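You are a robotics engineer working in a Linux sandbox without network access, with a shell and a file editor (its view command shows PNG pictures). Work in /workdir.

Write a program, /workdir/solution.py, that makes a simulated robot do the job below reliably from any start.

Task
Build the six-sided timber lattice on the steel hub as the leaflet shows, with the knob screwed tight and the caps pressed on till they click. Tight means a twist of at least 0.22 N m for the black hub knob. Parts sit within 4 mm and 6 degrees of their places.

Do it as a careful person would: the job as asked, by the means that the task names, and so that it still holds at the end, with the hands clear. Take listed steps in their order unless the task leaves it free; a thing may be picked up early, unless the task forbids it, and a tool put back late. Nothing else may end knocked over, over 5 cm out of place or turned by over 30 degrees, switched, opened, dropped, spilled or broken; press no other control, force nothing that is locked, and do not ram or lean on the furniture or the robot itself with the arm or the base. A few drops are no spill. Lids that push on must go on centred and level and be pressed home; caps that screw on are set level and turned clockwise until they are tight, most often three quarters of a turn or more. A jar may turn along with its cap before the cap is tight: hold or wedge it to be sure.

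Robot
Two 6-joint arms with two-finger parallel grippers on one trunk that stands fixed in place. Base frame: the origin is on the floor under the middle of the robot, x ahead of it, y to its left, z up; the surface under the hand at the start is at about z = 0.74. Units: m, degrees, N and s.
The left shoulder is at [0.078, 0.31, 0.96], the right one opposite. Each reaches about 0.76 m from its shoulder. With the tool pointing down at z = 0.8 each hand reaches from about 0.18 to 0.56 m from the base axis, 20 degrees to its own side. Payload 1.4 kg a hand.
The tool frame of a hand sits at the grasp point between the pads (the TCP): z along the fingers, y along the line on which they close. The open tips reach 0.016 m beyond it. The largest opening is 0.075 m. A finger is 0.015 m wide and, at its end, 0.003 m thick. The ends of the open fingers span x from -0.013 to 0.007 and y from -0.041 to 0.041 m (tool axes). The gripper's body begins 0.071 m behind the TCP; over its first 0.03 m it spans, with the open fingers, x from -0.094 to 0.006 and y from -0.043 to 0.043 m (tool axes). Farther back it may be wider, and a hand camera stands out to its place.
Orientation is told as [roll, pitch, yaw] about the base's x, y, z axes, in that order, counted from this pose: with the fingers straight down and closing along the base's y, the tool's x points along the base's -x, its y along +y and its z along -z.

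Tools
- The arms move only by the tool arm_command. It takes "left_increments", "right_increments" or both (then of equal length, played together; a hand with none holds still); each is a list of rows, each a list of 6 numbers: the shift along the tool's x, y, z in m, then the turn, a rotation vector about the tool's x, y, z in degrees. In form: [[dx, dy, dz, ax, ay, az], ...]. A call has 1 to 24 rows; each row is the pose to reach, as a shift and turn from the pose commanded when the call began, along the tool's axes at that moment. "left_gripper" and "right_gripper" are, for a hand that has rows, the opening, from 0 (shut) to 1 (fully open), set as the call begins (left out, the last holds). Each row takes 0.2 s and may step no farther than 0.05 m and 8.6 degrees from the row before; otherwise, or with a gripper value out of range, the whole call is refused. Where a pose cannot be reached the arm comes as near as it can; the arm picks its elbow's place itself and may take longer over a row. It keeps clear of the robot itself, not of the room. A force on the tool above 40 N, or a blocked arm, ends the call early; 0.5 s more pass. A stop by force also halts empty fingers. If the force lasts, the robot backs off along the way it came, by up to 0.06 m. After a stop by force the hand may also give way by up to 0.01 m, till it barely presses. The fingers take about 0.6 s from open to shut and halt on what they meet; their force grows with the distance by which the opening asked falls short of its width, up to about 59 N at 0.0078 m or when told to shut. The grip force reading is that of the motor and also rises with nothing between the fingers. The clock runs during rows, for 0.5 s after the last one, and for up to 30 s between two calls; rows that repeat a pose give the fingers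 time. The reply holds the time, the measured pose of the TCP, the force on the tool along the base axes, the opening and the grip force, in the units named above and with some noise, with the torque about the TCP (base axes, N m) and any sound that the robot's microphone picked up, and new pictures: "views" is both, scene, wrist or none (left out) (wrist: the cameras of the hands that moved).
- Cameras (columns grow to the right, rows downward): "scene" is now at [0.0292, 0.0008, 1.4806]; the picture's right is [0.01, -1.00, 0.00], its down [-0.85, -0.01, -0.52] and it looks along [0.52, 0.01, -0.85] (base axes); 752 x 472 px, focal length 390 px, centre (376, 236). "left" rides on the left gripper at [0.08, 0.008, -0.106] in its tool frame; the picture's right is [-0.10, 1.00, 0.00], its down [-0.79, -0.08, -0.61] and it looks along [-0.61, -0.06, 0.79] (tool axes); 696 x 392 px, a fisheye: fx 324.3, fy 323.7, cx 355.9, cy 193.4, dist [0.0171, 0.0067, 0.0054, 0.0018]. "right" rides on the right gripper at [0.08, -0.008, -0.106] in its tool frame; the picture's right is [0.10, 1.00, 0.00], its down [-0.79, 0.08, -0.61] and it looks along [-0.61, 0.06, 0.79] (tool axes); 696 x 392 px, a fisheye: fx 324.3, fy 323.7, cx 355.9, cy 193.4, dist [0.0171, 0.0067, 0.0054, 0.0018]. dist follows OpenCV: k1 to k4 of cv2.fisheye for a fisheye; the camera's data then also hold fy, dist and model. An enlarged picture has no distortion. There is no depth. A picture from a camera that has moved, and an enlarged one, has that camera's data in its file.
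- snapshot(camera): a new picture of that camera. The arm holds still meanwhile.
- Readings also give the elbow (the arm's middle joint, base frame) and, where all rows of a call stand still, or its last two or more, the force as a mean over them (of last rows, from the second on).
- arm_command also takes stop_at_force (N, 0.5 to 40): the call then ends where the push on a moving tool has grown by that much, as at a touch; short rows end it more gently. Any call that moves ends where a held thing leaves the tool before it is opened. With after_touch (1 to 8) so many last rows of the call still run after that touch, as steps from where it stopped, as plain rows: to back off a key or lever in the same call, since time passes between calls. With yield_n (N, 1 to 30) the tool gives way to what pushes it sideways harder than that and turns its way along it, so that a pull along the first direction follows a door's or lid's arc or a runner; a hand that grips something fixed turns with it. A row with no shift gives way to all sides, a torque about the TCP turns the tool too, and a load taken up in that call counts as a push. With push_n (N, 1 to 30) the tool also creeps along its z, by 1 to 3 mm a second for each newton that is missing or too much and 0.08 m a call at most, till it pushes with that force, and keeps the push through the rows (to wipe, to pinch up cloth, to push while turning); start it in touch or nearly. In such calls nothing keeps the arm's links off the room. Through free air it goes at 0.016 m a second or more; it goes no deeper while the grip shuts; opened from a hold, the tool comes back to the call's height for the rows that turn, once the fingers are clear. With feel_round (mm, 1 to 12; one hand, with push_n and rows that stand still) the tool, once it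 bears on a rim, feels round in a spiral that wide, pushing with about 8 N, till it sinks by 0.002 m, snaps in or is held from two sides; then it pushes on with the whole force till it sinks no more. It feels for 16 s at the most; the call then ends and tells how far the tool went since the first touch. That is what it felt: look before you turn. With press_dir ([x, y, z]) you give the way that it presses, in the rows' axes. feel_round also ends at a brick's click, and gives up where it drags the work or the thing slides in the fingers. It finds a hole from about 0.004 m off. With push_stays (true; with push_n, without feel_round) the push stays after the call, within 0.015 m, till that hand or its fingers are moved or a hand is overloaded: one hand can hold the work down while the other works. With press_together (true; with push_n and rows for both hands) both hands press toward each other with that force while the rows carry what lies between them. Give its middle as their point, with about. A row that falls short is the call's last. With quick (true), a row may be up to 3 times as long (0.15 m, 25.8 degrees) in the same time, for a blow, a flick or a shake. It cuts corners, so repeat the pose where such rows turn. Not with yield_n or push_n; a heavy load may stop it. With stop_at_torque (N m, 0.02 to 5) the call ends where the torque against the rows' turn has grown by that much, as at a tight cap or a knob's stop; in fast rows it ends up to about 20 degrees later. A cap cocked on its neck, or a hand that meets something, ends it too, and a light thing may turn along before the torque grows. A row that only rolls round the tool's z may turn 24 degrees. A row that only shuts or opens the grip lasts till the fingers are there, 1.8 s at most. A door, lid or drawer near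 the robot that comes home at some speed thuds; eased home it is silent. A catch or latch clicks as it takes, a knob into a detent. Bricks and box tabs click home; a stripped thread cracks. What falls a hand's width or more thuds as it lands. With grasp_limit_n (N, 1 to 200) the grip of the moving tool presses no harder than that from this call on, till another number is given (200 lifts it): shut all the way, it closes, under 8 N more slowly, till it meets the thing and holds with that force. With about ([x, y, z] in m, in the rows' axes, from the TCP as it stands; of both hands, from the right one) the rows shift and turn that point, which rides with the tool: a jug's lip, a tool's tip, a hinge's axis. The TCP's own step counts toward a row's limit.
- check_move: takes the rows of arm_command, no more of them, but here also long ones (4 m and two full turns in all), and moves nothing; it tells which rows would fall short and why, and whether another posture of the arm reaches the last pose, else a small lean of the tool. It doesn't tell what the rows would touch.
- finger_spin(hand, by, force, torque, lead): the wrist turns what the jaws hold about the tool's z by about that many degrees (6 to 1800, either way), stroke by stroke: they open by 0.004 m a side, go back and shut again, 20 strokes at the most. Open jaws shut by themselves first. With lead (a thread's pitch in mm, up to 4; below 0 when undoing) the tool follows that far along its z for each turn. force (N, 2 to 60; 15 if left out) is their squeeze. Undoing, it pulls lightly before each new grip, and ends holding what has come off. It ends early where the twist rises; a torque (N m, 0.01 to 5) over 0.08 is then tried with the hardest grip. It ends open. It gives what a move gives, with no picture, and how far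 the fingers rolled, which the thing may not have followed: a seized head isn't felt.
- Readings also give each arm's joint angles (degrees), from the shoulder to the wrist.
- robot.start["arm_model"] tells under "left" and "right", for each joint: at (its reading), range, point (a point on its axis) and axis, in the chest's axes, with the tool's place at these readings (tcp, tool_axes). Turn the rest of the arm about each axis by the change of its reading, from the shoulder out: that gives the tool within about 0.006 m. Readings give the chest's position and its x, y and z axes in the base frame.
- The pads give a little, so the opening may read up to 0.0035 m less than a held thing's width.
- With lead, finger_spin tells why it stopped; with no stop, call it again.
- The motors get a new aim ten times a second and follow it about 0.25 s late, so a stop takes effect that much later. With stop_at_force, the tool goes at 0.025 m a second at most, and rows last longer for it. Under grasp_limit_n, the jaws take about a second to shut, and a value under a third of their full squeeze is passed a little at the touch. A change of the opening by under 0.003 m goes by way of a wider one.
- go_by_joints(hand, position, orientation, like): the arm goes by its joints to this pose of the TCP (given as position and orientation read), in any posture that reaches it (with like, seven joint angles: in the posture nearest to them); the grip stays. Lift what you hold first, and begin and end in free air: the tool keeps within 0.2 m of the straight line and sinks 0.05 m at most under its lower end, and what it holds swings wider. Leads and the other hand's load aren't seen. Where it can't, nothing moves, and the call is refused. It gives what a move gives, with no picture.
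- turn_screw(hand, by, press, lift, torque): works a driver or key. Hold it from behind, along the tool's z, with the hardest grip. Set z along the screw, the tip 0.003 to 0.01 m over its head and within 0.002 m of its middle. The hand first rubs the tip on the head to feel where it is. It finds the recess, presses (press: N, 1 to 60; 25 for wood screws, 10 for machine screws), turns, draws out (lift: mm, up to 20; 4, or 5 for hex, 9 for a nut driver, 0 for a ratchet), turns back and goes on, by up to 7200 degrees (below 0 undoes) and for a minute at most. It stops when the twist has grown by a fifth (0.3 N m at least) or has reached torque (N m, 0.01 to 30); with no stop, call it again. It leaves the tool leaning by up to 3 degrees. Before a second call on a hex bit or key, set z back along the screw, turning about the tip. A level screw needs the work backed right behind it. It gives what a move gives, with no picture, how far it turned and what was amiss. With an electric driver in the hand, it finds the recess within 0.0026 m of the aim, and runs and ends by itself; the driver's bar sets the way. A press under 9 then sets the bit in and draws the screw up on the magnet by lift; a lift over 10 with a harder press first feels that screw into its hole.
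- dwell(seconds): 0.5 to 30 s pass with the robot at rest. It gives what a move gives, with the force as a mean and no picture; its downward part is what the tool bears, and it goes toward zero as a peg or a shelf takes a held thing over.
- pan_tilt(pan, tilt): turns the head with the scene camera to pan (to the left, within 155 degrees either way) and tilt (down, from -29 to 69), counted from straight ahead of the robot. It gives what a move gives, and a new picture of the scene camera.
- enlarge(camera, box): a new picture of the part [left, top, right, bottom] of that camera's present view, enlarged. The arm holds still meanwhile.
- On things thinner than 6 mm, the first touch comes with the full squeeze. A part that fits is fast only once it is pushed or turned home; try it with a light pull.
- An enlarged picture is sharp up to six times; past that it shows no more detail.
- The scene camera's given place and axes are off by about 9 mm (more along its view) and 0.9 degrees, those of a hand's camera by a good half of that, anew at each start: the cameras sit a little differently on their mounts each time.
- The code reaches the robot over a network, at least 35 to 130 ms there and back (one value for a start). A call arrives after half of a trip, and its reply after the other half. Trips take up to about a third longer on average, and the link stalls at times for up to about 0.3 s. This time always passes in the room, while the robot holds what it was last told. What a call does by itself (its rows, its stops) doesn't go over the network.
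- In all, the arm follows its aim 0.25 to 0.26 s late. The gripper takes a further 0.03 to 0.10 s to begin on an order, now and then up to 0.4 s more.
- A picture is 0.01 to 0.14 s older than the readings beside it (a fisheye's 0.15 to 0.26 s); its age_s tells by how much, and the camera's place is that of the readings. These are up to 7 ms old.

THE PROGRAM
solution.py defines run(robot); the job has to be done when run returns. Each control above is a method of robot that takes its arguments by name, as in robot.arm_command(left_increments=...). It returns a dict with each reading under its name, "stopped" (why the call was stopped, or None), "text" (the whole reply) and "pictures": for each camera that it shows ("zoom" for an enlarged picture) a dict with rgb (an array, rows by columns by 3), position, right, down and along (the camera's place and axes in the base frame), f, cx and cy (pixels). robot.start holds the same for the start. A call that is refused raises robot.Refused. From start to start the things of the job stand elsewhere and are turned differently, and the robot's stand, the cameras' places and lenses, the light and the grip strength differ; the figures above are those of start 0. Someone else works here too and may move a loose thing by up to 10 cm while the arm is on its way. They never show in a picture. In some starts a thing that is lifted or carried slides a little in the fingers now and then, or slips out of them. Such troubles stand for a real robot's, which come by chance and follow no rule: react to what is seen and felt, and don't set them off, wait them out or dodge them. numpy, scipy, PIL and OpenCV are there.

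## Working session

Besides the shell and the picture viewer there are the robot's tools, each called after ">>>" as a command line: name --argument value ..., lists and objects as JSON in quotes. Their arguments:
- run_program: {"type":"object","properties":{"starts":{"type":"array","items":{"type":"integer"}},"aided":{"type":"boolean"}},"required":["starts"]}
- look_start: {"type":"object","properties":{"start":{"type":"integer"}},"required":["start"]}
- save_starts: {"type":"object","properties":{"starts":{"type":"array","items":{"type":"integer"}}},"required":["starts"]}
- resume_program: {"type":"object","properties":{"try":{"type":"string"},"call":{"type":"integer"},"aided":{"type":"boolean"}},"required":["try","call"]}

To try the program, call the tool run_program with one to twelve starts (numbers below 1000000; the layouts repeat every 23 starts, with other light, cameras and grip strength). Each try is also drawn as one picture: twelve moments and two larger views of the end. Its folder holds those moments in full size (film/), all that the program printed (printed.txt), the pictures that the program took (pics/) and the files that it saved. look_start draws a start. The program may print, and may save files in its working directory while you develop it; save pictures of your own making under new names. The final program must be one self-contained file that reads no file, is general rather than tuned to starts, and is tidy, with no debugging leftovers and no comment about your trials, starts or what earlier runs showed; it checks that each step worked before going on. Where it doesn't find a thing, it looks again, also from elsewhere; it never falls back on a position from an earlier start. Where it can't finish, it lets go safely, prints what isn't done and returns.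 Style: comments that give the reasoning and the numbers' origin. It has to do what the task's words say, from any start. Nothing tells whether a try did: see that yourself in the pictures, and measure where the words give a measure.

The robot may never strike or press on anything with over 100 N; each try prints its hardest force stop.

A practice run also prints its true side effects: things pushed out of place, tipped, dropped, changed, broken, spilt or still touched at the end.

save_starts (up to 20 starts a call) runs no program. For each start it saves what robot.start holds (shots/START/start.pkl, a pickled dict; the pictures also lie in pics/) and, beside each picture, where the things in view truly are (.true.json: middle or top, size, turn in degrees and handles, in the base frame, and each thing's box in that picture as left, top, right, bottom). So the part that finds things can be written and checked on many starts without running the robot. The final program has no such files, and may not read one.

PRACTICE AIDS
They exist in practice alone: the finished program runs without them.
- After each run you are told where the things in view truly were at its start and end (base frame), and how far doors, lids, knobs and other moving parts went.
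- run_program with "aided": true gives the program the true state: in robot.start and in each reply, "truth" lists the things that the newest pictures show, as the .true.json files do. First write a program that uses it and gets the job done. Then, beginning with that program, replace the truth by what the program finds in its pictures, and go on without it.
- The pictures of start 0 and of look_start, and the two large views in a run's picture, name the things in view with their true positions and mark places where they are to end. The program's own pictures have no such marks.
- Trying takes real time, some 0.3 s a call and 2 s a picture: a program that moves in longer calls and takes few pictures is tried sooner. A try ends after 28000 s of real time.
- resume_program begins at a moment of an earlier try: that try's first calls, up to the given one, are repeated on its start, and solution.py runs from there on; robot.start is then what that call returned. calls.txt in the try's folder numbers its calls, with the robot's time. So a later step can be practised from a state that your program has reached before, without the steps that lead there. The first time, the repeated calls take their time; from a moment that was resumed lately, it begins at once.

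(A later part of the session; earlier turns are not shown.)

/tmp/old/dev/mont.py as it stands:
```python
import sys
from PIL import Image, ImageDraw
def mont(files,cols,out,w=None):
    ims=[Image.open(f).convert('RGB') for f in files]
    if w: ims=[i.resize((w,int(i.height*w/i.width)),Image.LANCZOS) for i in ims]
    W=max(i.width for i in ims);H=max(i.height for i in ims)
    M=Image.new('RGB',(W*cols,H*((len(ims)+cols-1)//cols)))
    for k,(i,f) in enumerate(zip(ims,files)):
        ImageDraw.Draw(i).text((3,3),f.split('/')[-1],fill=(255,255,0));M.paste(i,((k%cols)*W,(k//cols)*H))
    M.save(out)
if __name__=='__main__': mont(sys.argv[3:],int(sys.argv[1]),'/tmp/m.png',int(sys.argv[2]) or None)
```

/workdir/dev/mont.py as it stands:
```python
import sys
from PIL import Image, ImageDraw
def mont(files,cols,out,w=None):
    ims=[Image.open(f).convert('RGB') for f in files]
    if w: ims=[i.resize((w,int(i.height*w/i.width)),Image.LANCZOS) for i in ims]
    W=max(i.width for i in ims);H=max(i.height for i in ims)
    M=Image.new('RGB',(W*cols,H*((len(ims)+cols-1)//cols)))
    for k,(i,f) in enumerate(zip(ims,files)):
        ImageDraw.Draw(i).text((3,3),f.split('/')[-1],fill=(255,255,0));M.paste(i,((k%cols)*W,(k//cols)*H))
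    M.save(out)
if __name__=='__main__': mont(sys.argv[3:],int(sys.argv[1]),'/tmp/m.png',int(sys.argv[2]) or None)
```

>>> run_program --starts '[12,13,17,22]'

```text
start 12: the program ran to its end; ended at 2084 s after 926 calls; force stops 0; side effects: none; picture: runs/040_start12/film.png
truly, at the start (base frame, m): steel hub middle [0.464, -0.047, 0.76], turned -72.0 degrees; dark spoke middle [0.175, 0.352, 0.77], turned 97.0 degrees; dark spoke middle [0.523, 0.467, 0.77], turned -76.0 degrees; dark spoke middle [0.29, 0.346, 0.77], turned -63.0 degrees; dark spoke middle [0.385, 0.477, 0.77], turned -24.0 degrees; dark spoke middle [0.556, 0.096, 0.77], turned -92.0 degrees; dark spoke middle [0.607, 0.329, 0.77], turned -64.0 degrees; pale lath middle [0.179, -0.347, 0.745], turned -93.0 degrees; pale lath middle [0.272, -0.302, 0.745], turned -90.0 degrees; pale lath middle [0.302, -0.009, 0.745], turned -97.0 degrees; pale lath middle [0.435, -0.378, 0.745], turned -98.0 degrees; pale lath middle [0.359, -0.313, 0.745], turned -86.0 degrees; pale lath middle [0.483, -0.193, 0.745], turned 169.0 degrees; orange pin cap middle [0.279, 0.478, 0.748], turned 30.0 degrees; orange pin cap middle [0.29, 0.223, 0.748], turned 161.0 degrees; orange pin cap middle [0.338, 0.18, 0.748], turned 10.0 degrees
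truly, at the end (base frame, m): steel hub middle [0.364, -0.064, 0.761], turned -82.0 degrees; dark spoke middle [0.451, -0.098, 0.77], turned -21.0 degrees; dark spoke middle [0.35, 0.027, 0.77], turned 99.0 degrees; dark spoke middle [0.277, -0.031, 0.77], turned 159.0 degrees; dark spoke middle [0.437, -0.007, 0.77], turned 39.0 degrees; dark spoke middle [0.292, -0.123, 0.77], turned -141.0 degrees; dark spoke middle [0.378, -0.156, 0.77], turned -81.0 degrees; pale lath middle [0.488, -0.045, 0.785], turned 99.0 degrees; pale lath middle [0.443, -0.162, 0.773], turned -141.0 degrees; pale lath middle [0.41, 0.052, 0.774], turned 159.0 degrees; pale lath middle [0.285, 0.033, 0.785], turned -141.0 degrees; pale lath middle [0.319, -0.182, 0.785], turned -21.0 degrees; pale lath middle [0.24, -0.085, 0.774], turned -81.0 degrees; orange pin cap middle [0.342, 0.078, 0.799], turned -52.0 degrees; orange pin cap middle [0.386, -0.208, 0.799], turned 124.0 degrees; orange pin cap middle [0.499, -0.117, 0.799], turned -26.0 degrees
Setback: the left arm was stopped: stopped in row 1 (left hand): the held thing left the tool; the commanded pose is now the measured one.
Setback: the fingers don't get down beside a spoke.
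Setback: a spoke isn't where it was.
Setback: the left arm was stopped: stopped in row 9 (left hand): the held thing left the tool; the commanded pose is now the measured one.
Setback: the left arm was stopped: stopped in row 18 (left hand): the held thing left the tool; the commanded pose is now the measured one.
calls 926 t 2083.6 cpu 137 MB 266 seated 19 skews [0.8 0.9 1.0 1.0 0.8 1.0] []

start 13: the program ran to its end; ended at 1501 s after 715 calls; force stops 0; side effects: none; picture: runs/040_start13/film.png
truly, at the start (base frame, m): steel hub middle [0.263, 0.107, 0.76], turned -61.0 degrees; dark spoke middle [0.452, 0.21, 0.77], turned -125.0 degrees; dark spoke middle [0.347, 0.379, 0.77], turned 84.0 degrees; dark spoke middle [0.379, 0.626, 0.77], turned -162.0 degrees; dark spoke middle [0.579, 0.654, 0.77], turned -174.0 degrees; dark spoke middle [0.223, 0.292, 0.77], turned -79.0 degrees; dark spoke middle [0.536, 0.465, 0.77], turned -28.0 degrees; pale lath middle [0.19, -0.236, 0.745], turned -82.0 degrees; pale lath middle [0.441, 0.051, 0.745], turned -48.0 degrees; pale lath middle [0.268, -0.102, 0.745], turned -87.0 degrees; pale lath middle [0.34, -0.117, 0.745], turned -86.0 degrees; pale lath middle [0.597, -0.268, 0.745], turned 169.0 degrees; pale lath middle [0.569, -0.141, 0.745], turned -122.0 degrees; orange pin cap middle [0.252, 0.593, 0.748], turned -166.0 degrees; orange pin cap middle [0.32, 0.731, 0.748], turned -36.0 degrees; orange pin cap middle [0.659, 0.531, 0.748], turned 161.0 degrees
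truly, at the end (base frame, m): steel hub middle [0.369, -0.043, 0.761], turned -81.0 degrees; dark spoke middle [0.282, -0.01, 0.77], turned 160.0 degrees; dark spoke middle [0.441, 0.016, 0.77], turned 40.0 degrees; dark spoke middle [0.296, -0.101, 0.77], turned -141.0 degrees; dark spoke middle [0.354, 0.049, 0.77], turned 100.0 degrees; dark spoke middle [0.383, -0.134, 0.77], turned -81.0 degrees; dark spoke middle [0.456, -0.075, 0.77], turned -20.0 degrees; pale lath middle [0.413, 0.075, 0.785], turned -21.0 degrees; pale lath middle [0.245, -0.063, 0.785], turned -81.0 degrees; pale lath middle [0.289, 0.054, 0.773], turned -140.0 degrees; pale lath middle [0.324, -0.16, 0.774], turned 159.0 degrees; pale lath middle [0.492, -0.022, 0.774], turned -81.0 degrees; pale lath middle [0.448, -0.139, 0.785], turned -140.0 degrees; orange pin cap middle [0.481, 0.049, 0.799], turned 112.0 degrees; orange pin cap middle [0.392, -0.186, 0.799], turned -148.0 degrees; orange pin cap middle [0.504, -0.093, 0.799], turned 20.0 degrees
calls 715 t 1501.3 cpu 95 MB 286 seated 19 skews [1.3 1.1 1.4 1.5 0.6 0.8] []

start 17: the program ran to its end; ended at 1482 s after 673 calls; force stops 0; side effects: none; picture: runs/040_start17/film.png
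truly, at the start (base frame, m): steel hub middle [0.475, -0.07, 0.76], turned 147.0 degrees; dark spoke middle [0.201, 0.261, 0.77], turned -86.0 degrees; dark spoke middle [0.315, 0.143, 0.77], turned 12.0 degrees; dark spoke middle [0.312, 0.309, 0.77], turned -86.0 degrees; dark spoke middle [0.261, 0.287, 0.77], turned -83.0 degrees; dark spoke middle [0.29, 0.467, 0.77], turned 88.0 degrees; dark spoke middle [0.661, 0.285, 0.77], turned -5.0 degrees; pale lath middle [0.196, -0.38, 0.745], turned -80.0 degrees; pale lath middle [0.262, -0.303, 0.745], turned -93.0 degrees; pale lath middle [0.333, -0.566, 0.745], turned 170.0 degrees; pale lath middle [0.291, -0.152, 0.745], turned 5.0 degrees; pale lath middle [0.385, -0.299, 0.745], turned -133.0 degrees; pale lath middle [0.554, -0.368, 0.745], turned -87.0 degrees; orange pin cap middle [0.436, 0.311, 0.748], turned 73.0 degrees; orange pin cap middle [0.199, 0.366, 0.748], turned -119.0 degrees; orange pin cap middle [0.511, 0.158, 0.748], turned -103.0 degrees
truly, at the end (base frame, m): steel hub middle [0.367, -0.033, 0.761], turned 159.0 degrees; dark spoke middle [0.279, -0.001, 0.77], turned 161.0 degrees; dark spoke middle [0.438, 0.028, 0.77], turned 41.0 degrees; dark spoke middle [0.351, 0.059, 0.77], turned 100.0 degrees; dark spoke middle [0.295, -0.092, 0.77], turned -140.0 degrees; dark spoke middle [0.454, -0.064, 0.77], turned -19.0 degrees; dark spoke middle [0.383, -0.124, 0.77], turned -79.0 degrees; pale lath middle [0.324, -0.151, 0.785], turned -19.0 degrees; pale lath middle [0.286, 0.063, 0.785], turned -139.0 degrees; pale lath middle [0.243, -0.055, 0.773], turned -80.0 degrees; pale lath middle [0.448, -0.128, 0.774], turned 40.0 degrees; pale lath middle [0.409, 0.086, 0.774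], turned 160.0 degrees; pale lath middle [0.489, -0.01, 0.785], turned 101.0 degrees; orange pin cap middle [0.23, 0.016, 0.799], turned -8.0 degrees; orange pin cap middle [0.503, -0.081, 0.799], turned -148.0 degrees; orange pin cap middle [0.477, 0.062, 0.799], turned -125.0 degrees
Setback: a knob isn't where it was.
Setback: the cap can't be brought over its place.
calls 673 t 1481.9 cpu 98 MB 251 seated 19 skews [1.8 1.1 1.7 1.2 1.6 1.4] []

start 22: the program ran to its end; ended at 1422 s after 679 calls; force stops 0; side effects: none; picture: runs/040_start22/film.png
truly, at the start (base frame, m): steel hub middle [0.524, 0.046, 0.76], turned 95.0 degrees; dark spoke middle [0.336, 0.588, 0.77], turned 176.0 degrees; dark spoke middle [0.235, 0.271, 0.77], turned -144.0 degrees; dark spoke middle [0.389, 0.455, 0.77], turned -93.0 degrees; dark spoke middle [0.479, 0.248, 0.77], turned -85.0 degrees; dark spoke middle [0.271, 0.403, 0.77], turned -13.0 degrees; dark spoke middle [0.503, 0.7, 0.77], turned 163.0 degrees; pale lath middle [0.287, 0.131, 0.745], turned -24.0 degrees; pale lath middle [0.436, -0.292, 0.745], turned 95.0 degrees; pale lath middle [0.308, -0.152, 0.745], turned -73.0 degrees; pale lath middle [0.381, -0.132, 0.745], turned -92.0 degrees; pale lath middle [0.562, -0.171, 0.745], turned 38.0 degrees; pale lath middle [0.353, 0.02, 0.745], turned -175.0 degrees; orange pin cap middle [0.542, 0.533, 0.748], turned -147.0 degrees; orange pin cap middle [0.337, 0.334, 0.748], turned -132.0 degrees; orange pin cap middle [0.543, 0.459, 0.748], turned -80.0 degrees
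truly, at the end (base frame, m): steel hub middle [0.375, 0.003, 0.761], turned 98.0 degrees; dark spoke middle [0.362, 0.095, 0.77], turned 99.0 degrees; dark spoke middle [0.303, -0.054, 0.77], turned -141.0 degrees; dark spoke middle [0.289, 0.037, 0.77], turned 159.0 degrees; dark spoke middle [0.462, -0.031, 0.77], turned -21.0 degrees; dark spoke middle [0.389, -0.089, 0.77], turned -81.0 degrees; dark spoke middle [0.448, 0.061, 0.77], turned 39.0 degrees; pale lath middle [0.421, 0.12, 0.774], turned -21.0 degrees; pale lath middle [0.454, -0.095, 0.774], turned -142.0 degrees; pale lath middle [0.329, -0.114, 0.785], turned 158.0 degrees; pale lath middle [0.297, 0.102, 0.785], turned -142.0 degrees; pale lath middle [0.251, -0.016, 0.773], turned 99.0 degrees; pale lath middle [0.499, 0.023, 0.785], turned -81.0 degrees; orange pin cap middle [0.511, -0.049, 0.799], turned 130.0 degrees; orange pin cap middle [0.354, 0.146, 0.799], turned -154.0 degrees; orange pin cap middle [0.397, -0.14, 0.799], turned -147.0 degrees
calls 679 t 1421.6 cpu 93 MB 262 seated 19 skews [1.4 1.0 1.1 1.0 0.9 1.4] []
```

```bash
cd /workdir; ls -la --time-style=full-iso runs/040_start12/log.txt runs/040_start13/log.txt runs/040_start17/log.txt runs/040_start22/log.txt | cut -c25-; for s in 12 13 17; do echo == $s; grep -E "MOVE (hook|carry|rake)|SETBACK|RECOVER|ROUND|lose|identify|>" runs/040_start$s/log.txt | grep -v "heard: *snap\|snap" | cut -c1-190 | head -60; done
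```

```text
 38881 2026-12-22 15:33:43.896047610 +0000 runs/040_start12/log.txt
 28109 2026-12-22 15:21:07.568015709 +0000 runs/040_start13/log.txt
 28870 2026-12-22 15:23:20.152021302 +0000 runs/040_start17/log.txt
 27574 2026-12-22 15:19:19.556011154 +0000 runs/040_start22/log.txt
== 12
[44]   identify left spoke False [181.1 317.4 740.0]
[48]   identify right lath False [ 186.3 -302.6  740.0]
[52]   identify left lath False [168.2 575.5 740.0]
[60]   identify left lath True [ 186.7 -344.5  740.0] [ 187.3 -344.4  740.0    0.0    0.0   87.5]
[65] ROUND step 2 missing [(6, 'spoke')] hub [469.1 -42.4  48.3] skews []
[65] MOVE carry lath 8 right to [ 298.3 -393.8] from [ 279.7 -297.4  740.0] lean 0 tilt 12 at [ 2.3  0.0 18.5] w 24 cost 1.6 t 166.6
[78] MOVE carry lath 9 right to [ 291.5 -532.6] from [307.6  -5.0 740.0] lean 0 tilt 0 at [ 0.0  0.0 17.5] w 24 cost 2.1 t 201.9
[91] MOVE carry lath 11 right to [ 335.0 -334.7] from [ 365.2 -308.4  740.0] lean 0 tilt 0 at [ 0.0  0.0 17.5] w 24 cost 1.4 t 235.0
[103] MOVE carry lath 12 right to [ 530.7 -335.7] from [ 488.9 -187.6  740.0] lean 0 tilt 0 at [ 0.0  0.0 17.5] w 24 cost 1.8 t 261.7
[113] MOVE carry hub 0 right to [370.0 -60.0] from [468.5 -42.5 740.0] lean 0 tilt 12 at [-2.3  0.0 42.4] w 8 cost 0.2 t 285.2
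[156]   > arm_command stopped in row 1 (left hand): the held thing left the tool; the commanded pose is now the measured one
[156] SETBACK the left arm was stopped: stopped in row 1 (left hand): the held thing left the tool; the commanded pose is now the measured one
[156] RECOVER spoke held True op 0.0 at [293.9 348.9 770.0]
[157]   lose spoke 3 [294.0 348.8 770.0]
[163]   lose lath 13 [ 186.1 -343.6  740.0]
[164]   identify scene spoke True [293.1 350.2 740.0] [293.5 350.0 740.0   0.0   0.0 -62.2]
[169]   identify right lath True [ 184.8 -367.6  740.0] [ 185.8 -343.5  740.0    0.0    0.0   87.5]
[172]   identify right spoke True [177.9 355.7 740.0] [178.1 358.9 740.0   0.0   0.0  97.6]
[172] ROUND step 2 missing [] hub [368.6 -60.6  40.0] skews [-1.0]
[218] SETBACK the fingers don't get down beside a spoke
[218] RECOVER spoke held False op 34.4 at [562.8 100.8 740.0]
[225]   lose spoke 6 [179.1 356.3 740.0]
[225]   lose lath 13 [ 185.7 -343.6  740.0]
[226]   identify left spoke True [179.9 359.7 740.0] [178.6 356.3 740.0   0.0   0.0  97.8]
[236]   identify right lath True [ 184.9 -366.9  740.0] [ 185.9 -343.7  740.0    0.0    0.0   87.4]
[236] ROUND step 2 missing [] hub [368.7 -60.4  39.9] skews [-1.1 -0.7 -0.8]
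[240]   lose spoke 5 [610.4 334.6 740.0]
[240]   identify left spoke False [606.3 335.1 740.0]
[240]   identify left spoke False [595.1 364.1 766.0]
[241]   identify left spoke False [ 295.6 -563.3  766.0]
[241] SETBACK a spoke isn't where it was
[241] RECOVER spoke held False op 33.8 at [610.4 334.6 740.0]
[248]   lose spoke 6 [178.3 356.2 740.0]
[248]   lose lath 13 [ 185.9 -343.6  740.0]
[249]   identify scene spoke True [610.2 335.2 740.0] [610.1 334.4 740.0   0.0   0.0 -63.9]
[251]   identify left spoke True [176.6 358.4 740.0] [178.2 355.9 740.0   0.0   0.0  97.6]
[255]   identify right lath True [ 184.9 -368.2  740.0] [ 185.9 -343.2  740.0    0.0    0.0   87.5]
[255] ROUND step 2 missing [] hub [367.9 -59.8  40.0] skews [-1.0 -0.8 -0.8]
[281] MOVE carry spoke 5 left to [544.2 289.1] from [610.5 334.2 740.0] lean 0 tilt 36 at [47.0 -4.2 48.8] w 8 cost 9.4 t 703.2
[314] MOVE carry spoke 6 left to [357.1 306.2] from [178.2 356.3 740.0] lean 0 tilt 22 at [51.3 -4.1 49.3] w 8 cost 12.2 t 773.0
[332]   > arm_command stopped in row 9 (left hand): the held thing left the tool; the commanded pose is now the measured one
[332] SETBACK the left arm was stopped: stopped in row 9 (left hand): the held thing left the tool; the commanded pose is now the measured one
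[332] RECOVER spoke held True op 0.0 at [365.5 296.9 841.6]
[333]   lose spoke 6 [365.4 296.9 841.5]
[338]   lose lath 13 [ 186.4 -342.9  740.0]
[338]   lose cap 14 [293.6 227.4 740.0]
[339]   identify scene spoke True [339.2 258.4 740.0] [338.9 257.8 740.0   0.0   0.0  30.2]
[340]   identify scene cap True [301.0 211.1 740.0] [301.0 211.6 740.0   0.0   0.0   0.0]
[342]   identify right lath False [ 199.7 -317.4  740.0]
[345]   identify right lath True [ 184.8 -348.2  740.0] [ 186.0 -343.7  740.0    0.0    0.0   87.6]
[345] ROUND step 2 missing [] hub [368.9 -59.6  40.0] skews [-1.1 -0.7 -0.8 -1.1 -0.8]
[354]   > arm_command stopped in row 18 (left hand): the held thing left the tool; the commanded pose is now the measured one
[354] SETBACK the left arm was stopped: stopped in row 18 (left hand): the held thing left the tool; the commanded pose is now the measured one
[354] RECOVER spoke held True op 0.0 at [451.2  69.0 867.9]
[355]   lose spoke 6 [450.7  71.5 865.9]
[361]   lose lath 13 [ 186.0 -343.7  740.0]
[361]   lose cap 16 [398.5 172.1 740.0]
[361]   lose cap 18 [441.5 137.9 740.0]
[362]   identify scene spoke~2 True [425.3 130.1 740.0] [420.9 128.2 740.0   0.0   0.0  19.4]
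[363]   identify scene cap True [411.2 189.7 740.0] [411.7 189.8 740.0   0.0   0.0   0.0]
== 13
[44]   identify right lath True [ 191.4 -230.7  740.0] [ 192.1 -232.7  740.0    0.0    0.0   98.3]
[44] ROUND step 2 missing [] hub [266.7 108.9  -0.5] skews []
[44] MOVE carry lath 9 right to [ 431.8 -286.9] from [271.0 -99.3 740.0] lean 0 tilt 0 at [ 0.0  0.0 17.5] w 24 cost 1.5 t 75.0
[56] MOVE carry lath 10 right to [ 366.2 -366.5] from [ 343.3 -114.3  740.0] lean 0 tilt 0 at [ 0.0  0.0 17.5] w 24 cost 1.6 t 107.7
[68] MOVE carry lath 11 left to [383.9 232.4] from [443.6  53.6 740.0] lean 0 tilt 12 at [ 2.3 -0.0 18.5] w 24 cost 1.9 t 137.0
[83] MOVE carry hub 0 right to [370.0 -40.0] from [265.5 109.1 740.0] lean 0 tilt 12 at [-1.1 -2.0 42.4] w 8 cost 0.2 t 176.7
[226] ROUND step 3 missing [] hub [369.7 -40.4 -19.9] skews [-0.5 -1.1 -0.9 -0.9 -1.1 -1.1]
[419] ROUND step 4 missing [] hub [370.0 -40.7 -21.2] skews [1.2 0.6 0.9 1.0 0.4 0.5]
[481] ROUND step 5 missing [] hub [370.1 -40.5 -21.4] skews [1.4 1.1 1.3 1.5 0.4 0.8]
[522] MOVE hook lath 13 right to [ 259.7 -308.9] from [ 191.2 -233.3  740.0] lean 0 tilt 22 at [-72.5  -0.1  29.9] w 0 cost 1.8 t 1099.1
[526]   lose lath 13 [ 259.7 -308.9  740.0]
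[535]   identify scene lath True [ 286.3 -291.3  740.0] [ 287.0 -291.9  740.0    0.0    0.0   99.5]
[535] ROUND step 5 missing [] hub [370.1 -40.4 -21.4] skews [1.3 1.0 1.5 1.3 0.6 1.0]
[561] ROUND step 6 missing [] hub [370.0 -40.5 -21.4] skews [1.4 1.0 1.4 1.4 0.6 1.0]
[673] MOVE carry cap 19 left to [277.6 156.4] from [661.2 533.8 740.0] lean 0 tilt 46 at [-7.6 -2.0 18.3] w 19 cost 6.9 t 1402.0
[715] ROUND step None missing [] hub [369.8 -40.4 -21.5] skews [1.3 1.1 1.4 1.5 0.6 0.8]
== 17
[44]   identify left cap True [205.0 413.3 740.0] [204.7 415.5 740.0   0.0   0.0   0.0]
[44] ROUND step 2 missing [] hub [477.8 -76.9  25.9] skews []
[44] MOVE carry lath 10 right to [ 413.1 -396.6] from [ 293.1 -156.5  740.0] lean 0 tilt 0 at [ 0.0  0.0 17.5] w 24 cost 1.7 t 77.4
[57] MOVE carry cap 15 right to [ 335.1 -281.1] from [354.2 -12.0 740.0] lean 0 tilt 0 at [ 0.0  0.0 18.5] w 19 cost 1.1 t 113.9
[67] MOVE carry hub 0 right to [370.0 -40.0] from [478.1 -77.9 740.0] lean 0 tilt 12 at [-2.3  0.0 42.4] w 8 cost 0.2 t 139.6
[184] MOVE carry spoke 5 left to [296.4 332.5] from [209.3 257.1 740.0] lean 0 tilt 12 at [51.6  2.3 49.0] w 8 cost 5.2 t 400.5
[216] ROUND step 3 missing [] hub [370.7 -38.6  40.2] skews [-0.8 -1.2 -0.7 -0.9 -0.3 -0.5]
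[218]   lose knob 7 [ 381.5 -486.1  740.0]
[219]   identify right knob True [ 311.5 -494.2  740.0] [ 310.5 -494.0  740.0    0.0    0.0   53.6]
[219] SETBACK a knob isn't where it was
[219] RECOVER knob held False op 53.0 at [ 310.5 -494.0  740.0]
[225] ROUND step 3 missing [] hub [370.8 -38.4  40.2] skews [-0.8 -1.2 -0.7 -0.9 -0.3 -0.5]
[374] ROUND step 4 missing [] hub [370.9 -38.9  38.5] skews [1.5 0.6 1.4 1.3 1.4 1.6]
[437] ROUND step 5 missing [] hub [371.0 -38.6  38.1] skews [1.7 1.0 1.6 1.6 1.5 1.9]
[502] ROUND step 6 missing [] hub [370.8 -38.6  38.0] skews [1.8 1.0 1.6 1.4 1.7 1.8]
[590] SETBACK the cap can't be brought over its place
[590] RECOVER cap held True op 17.6 at [347.0 110.4 801.6]
[601] ROUND step 6 missing [] hub [370.7 -39.2  38.4] skews [1.8 1.1 1.6 1.3 1.6 1.7]
[673] ROUND step None missing [] hub [369.8 -38.8  38.5] skews [1.8 1.1 1.7 1.2 1.6 1.4]
```

```bash
cd /workdir; grep -E "MOVE (hook|carry|rake)|SETBACK|RECOVER|ROUND|lose|identify|>" runs/040_start12/log.txt | grep -v "snap" | cut -c1-170 | sed -n '61,100p'; n=$(grep "MOVE hook" runs/040_start12/log.txt | head -1 | tr -d '[' | cut -d']' -f1); echo $n; grep -A5 "MOVE hook" runs/040_start1[23]/log.txt | cut -c18-200; cd dev; python3 mont.py 3 600 ../runs/040_start12/s0044i.jpg ../runs/040_start12/s0048i.jpg ../runs/040_start12/s0060i.jpg ../runs/040_start12/s0172i.jpg ../runs/040_start12/s0240.jpg $(ls ../runs/040_start13/s052[3-5].jpg | tail -1)
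```

```text
[364]   identify scene cap True [457.7  50.6 740.0] [458.5  51.8 740.0   0.0   0.0   0.0]
[369]   identify right lath True [ 186.1 -344.7  740.0] [ 186.1 -343.7  740.0    0.0    0.0   87.5]
[369] ROUND step 2 missing [] hub [368.8 -59.8  39.9] skews [-1.1 -0.7 -0.8 -1.1 -0.8]
[369] MOVE carry spoke~2 6 left to [384.0 294.2] from [421.0 128.2 740.0] lean 0 tilt 0 at [25.0  2.3 22.0] w 28 cost 2.3 t 914.4
[381]   lose spoke 6 [382.0 296.8 740.0]
[385]   lose lath 13 [ 187.2 -342.8  740.0]
[386]   identify scene spoke~2 True [381.5 293.8 740.0] [382.8 295.0 740.0   0.0   0.0 -55.2]
[388]   identify right lath True [ 185.0 -366.6  740.0] [ 186.1 -343.1  740.0    0.0    0.0   87.5]
[388] ROUND step 2 missing [] hub [368.7 -59.7  40.0] skews [-1.2 -0.7 -0.8 -1.0 -0.7]
[388] MOVE carry spoke~2 6 left to [356.8 289.6] from [382.8 295.0 740.0] lean 0 tilt 46 at [ 52.0 -39.9  19.8] w 8 cost 4.0 t 963.1
[401]   lose spoke 6 [359.5 278.6 740.0]
[404]   lose lath 13 [ 186.1 -343.1  740.0]
[405]   identify scene spoke True [360.5 289.8 740.0] [359.5 289.0 740.0   0.0   0.0   6.7]
[406]   identify right lath True [ 186.1 -344.7  740.0] [ 186.3 -343.9  740.0    0.0    0.0   87.7]
[406] ROUND step 2 missing [] hub [368.6 -59.7  40.0] skews [-1.2 -0.7 -0.8 -1.0 -0.7]
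[406] MOVE carry cap 18 left to [458.8 152.8] from [458.7  52.1 740.0] lean 0 tilt 46 at [-5.6  5.6 18.3] w 19 cost 4.5 t 1013.2
[445]   lose lath 13 [ 186.3 -344.2  740.0]
[457]   identify right lath True [ 186.6 -319.2  740.0] [ 185.8 -343.7  740.0    0.0    0.0   87.8]
[457] ROUND step 3 missing [] hub [368.4 -59.7  39.9] skews [-1.3 -0.5 -0.8 -1.0 -0.8 -0.8]
[649]   lose lath 13 [ 185.9 -343.6  740.0]
[654]   identify right lath True [ 185.5 -345.7  740.0] [ 186.1 -343.1  740.0    0.0    0.0   87.5]
[654] ROUND step 4 missing [] hub [368.8 -59.8  38.8] skews [0.2 1.4 1.1 0.4 1.0 1.0]
[720]   lose lath 13 [ 186.1 -343.9  740.0]
[722]   identify right lath True [ 185.3 -344.9  740.0] [ 186.0 -343.9  740.0    0.0    0.0   87.5]
[722] ROUND step 5 missing [] hub [368.6 -59.6  38.5] skews [0.6 0.8 0.8 0.9 1.3 1.5]
[760] MOVE hook lath 13 right to [ 261.1 -342.2] from [ 186.3 -343.7  740.0] lean 0 tilt 30 at [72.9 -1.4 29.7] w 0 cost 2.9 t 1753.6
[763]   lose lath 13 [ 261.1 -342.2  740.0]
[771]   identify scene lath True [ 308.7 -378.6  740.0] [ 308.6 -378.4  740.0    0.0    0.0   86.6]
[771] ROUND step 5 missing [] hub [368.7 -59.7  38.6] skews [0.6 0.7 0.9 0.9 1.4 1.6]
[797] ROUND step 6 missing [] hub [368.9 -59.7  38.7] skews [0.8 0.7 1.2 0.9 1.2 1.2]
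[926] ROUND step None missing [] hub [368.5 -59.6  38.5] skews [0.8 0.9 1.0 1.0 0.8 1.0]
760
log.txt:[760] MOVE hook lath 13 right to [ 261.1 -342.2] from [ 186.3 -343.7  740.0] lean 0 tilt 30 at [72.9 -1.4 29.7] w 0 cost 2.9 t 1753.6
log.txt-[761]   see l85 s80 l70 s78 l93 s78 l71 c75 | arm [0.4 0.1 0.0] hub [ 0.3 -0.0] 0.3s
log.txt-[762]   see s93 l95 s80 l95 l77 | arm [ 0.3  0.3 -0.2] hub [ 0.2 -0.0] 0.2s
log.txt-[763]   lose lath 13 [ 261.1 -342.2  740.0]
log.txt-[764]   press 5 0 dz 0.1 F [-1.1 -0.2  6.1]
log.txt-[771]   identify scene lath True [ 308.7 -378.6  740.0] [ 308.6 -378.4  740.0    0.0    0.0   86.6]

log.txt:[522] MOVE hook lath 13 right to [ 259.7 -308.9] from [ 191.2 -233.3  740.0] lean 0 tilt 22 at [-72.5  -0.1  29.9] w 0 cost 1.8 t 1099.1
log.txt-[523]   see l94 s84 l93 k86 s79 l93 s94 l79 | arm [ 0.8  0.1 -0.1] hub [0.1 0.1] 0.3s
log.txt-[524]   see s89 l96 s90 l95 s97 l78 | arm [ 0.7 -0.4 -0.8] hub [0.1 0.0] 0.3s
log.txt-[526]   lose lath 13 [ 259.7 -308.9  740.0]
log.txt-[527]   press 5 0 dz -1.0 F [ 0.1 -0.1  4.6]
log.txt-[535]   identify scene lath True [ 286.3 -291.3  740.0] [ 287.0 -291.9  740.0    0.0    0.0   99.5]
```

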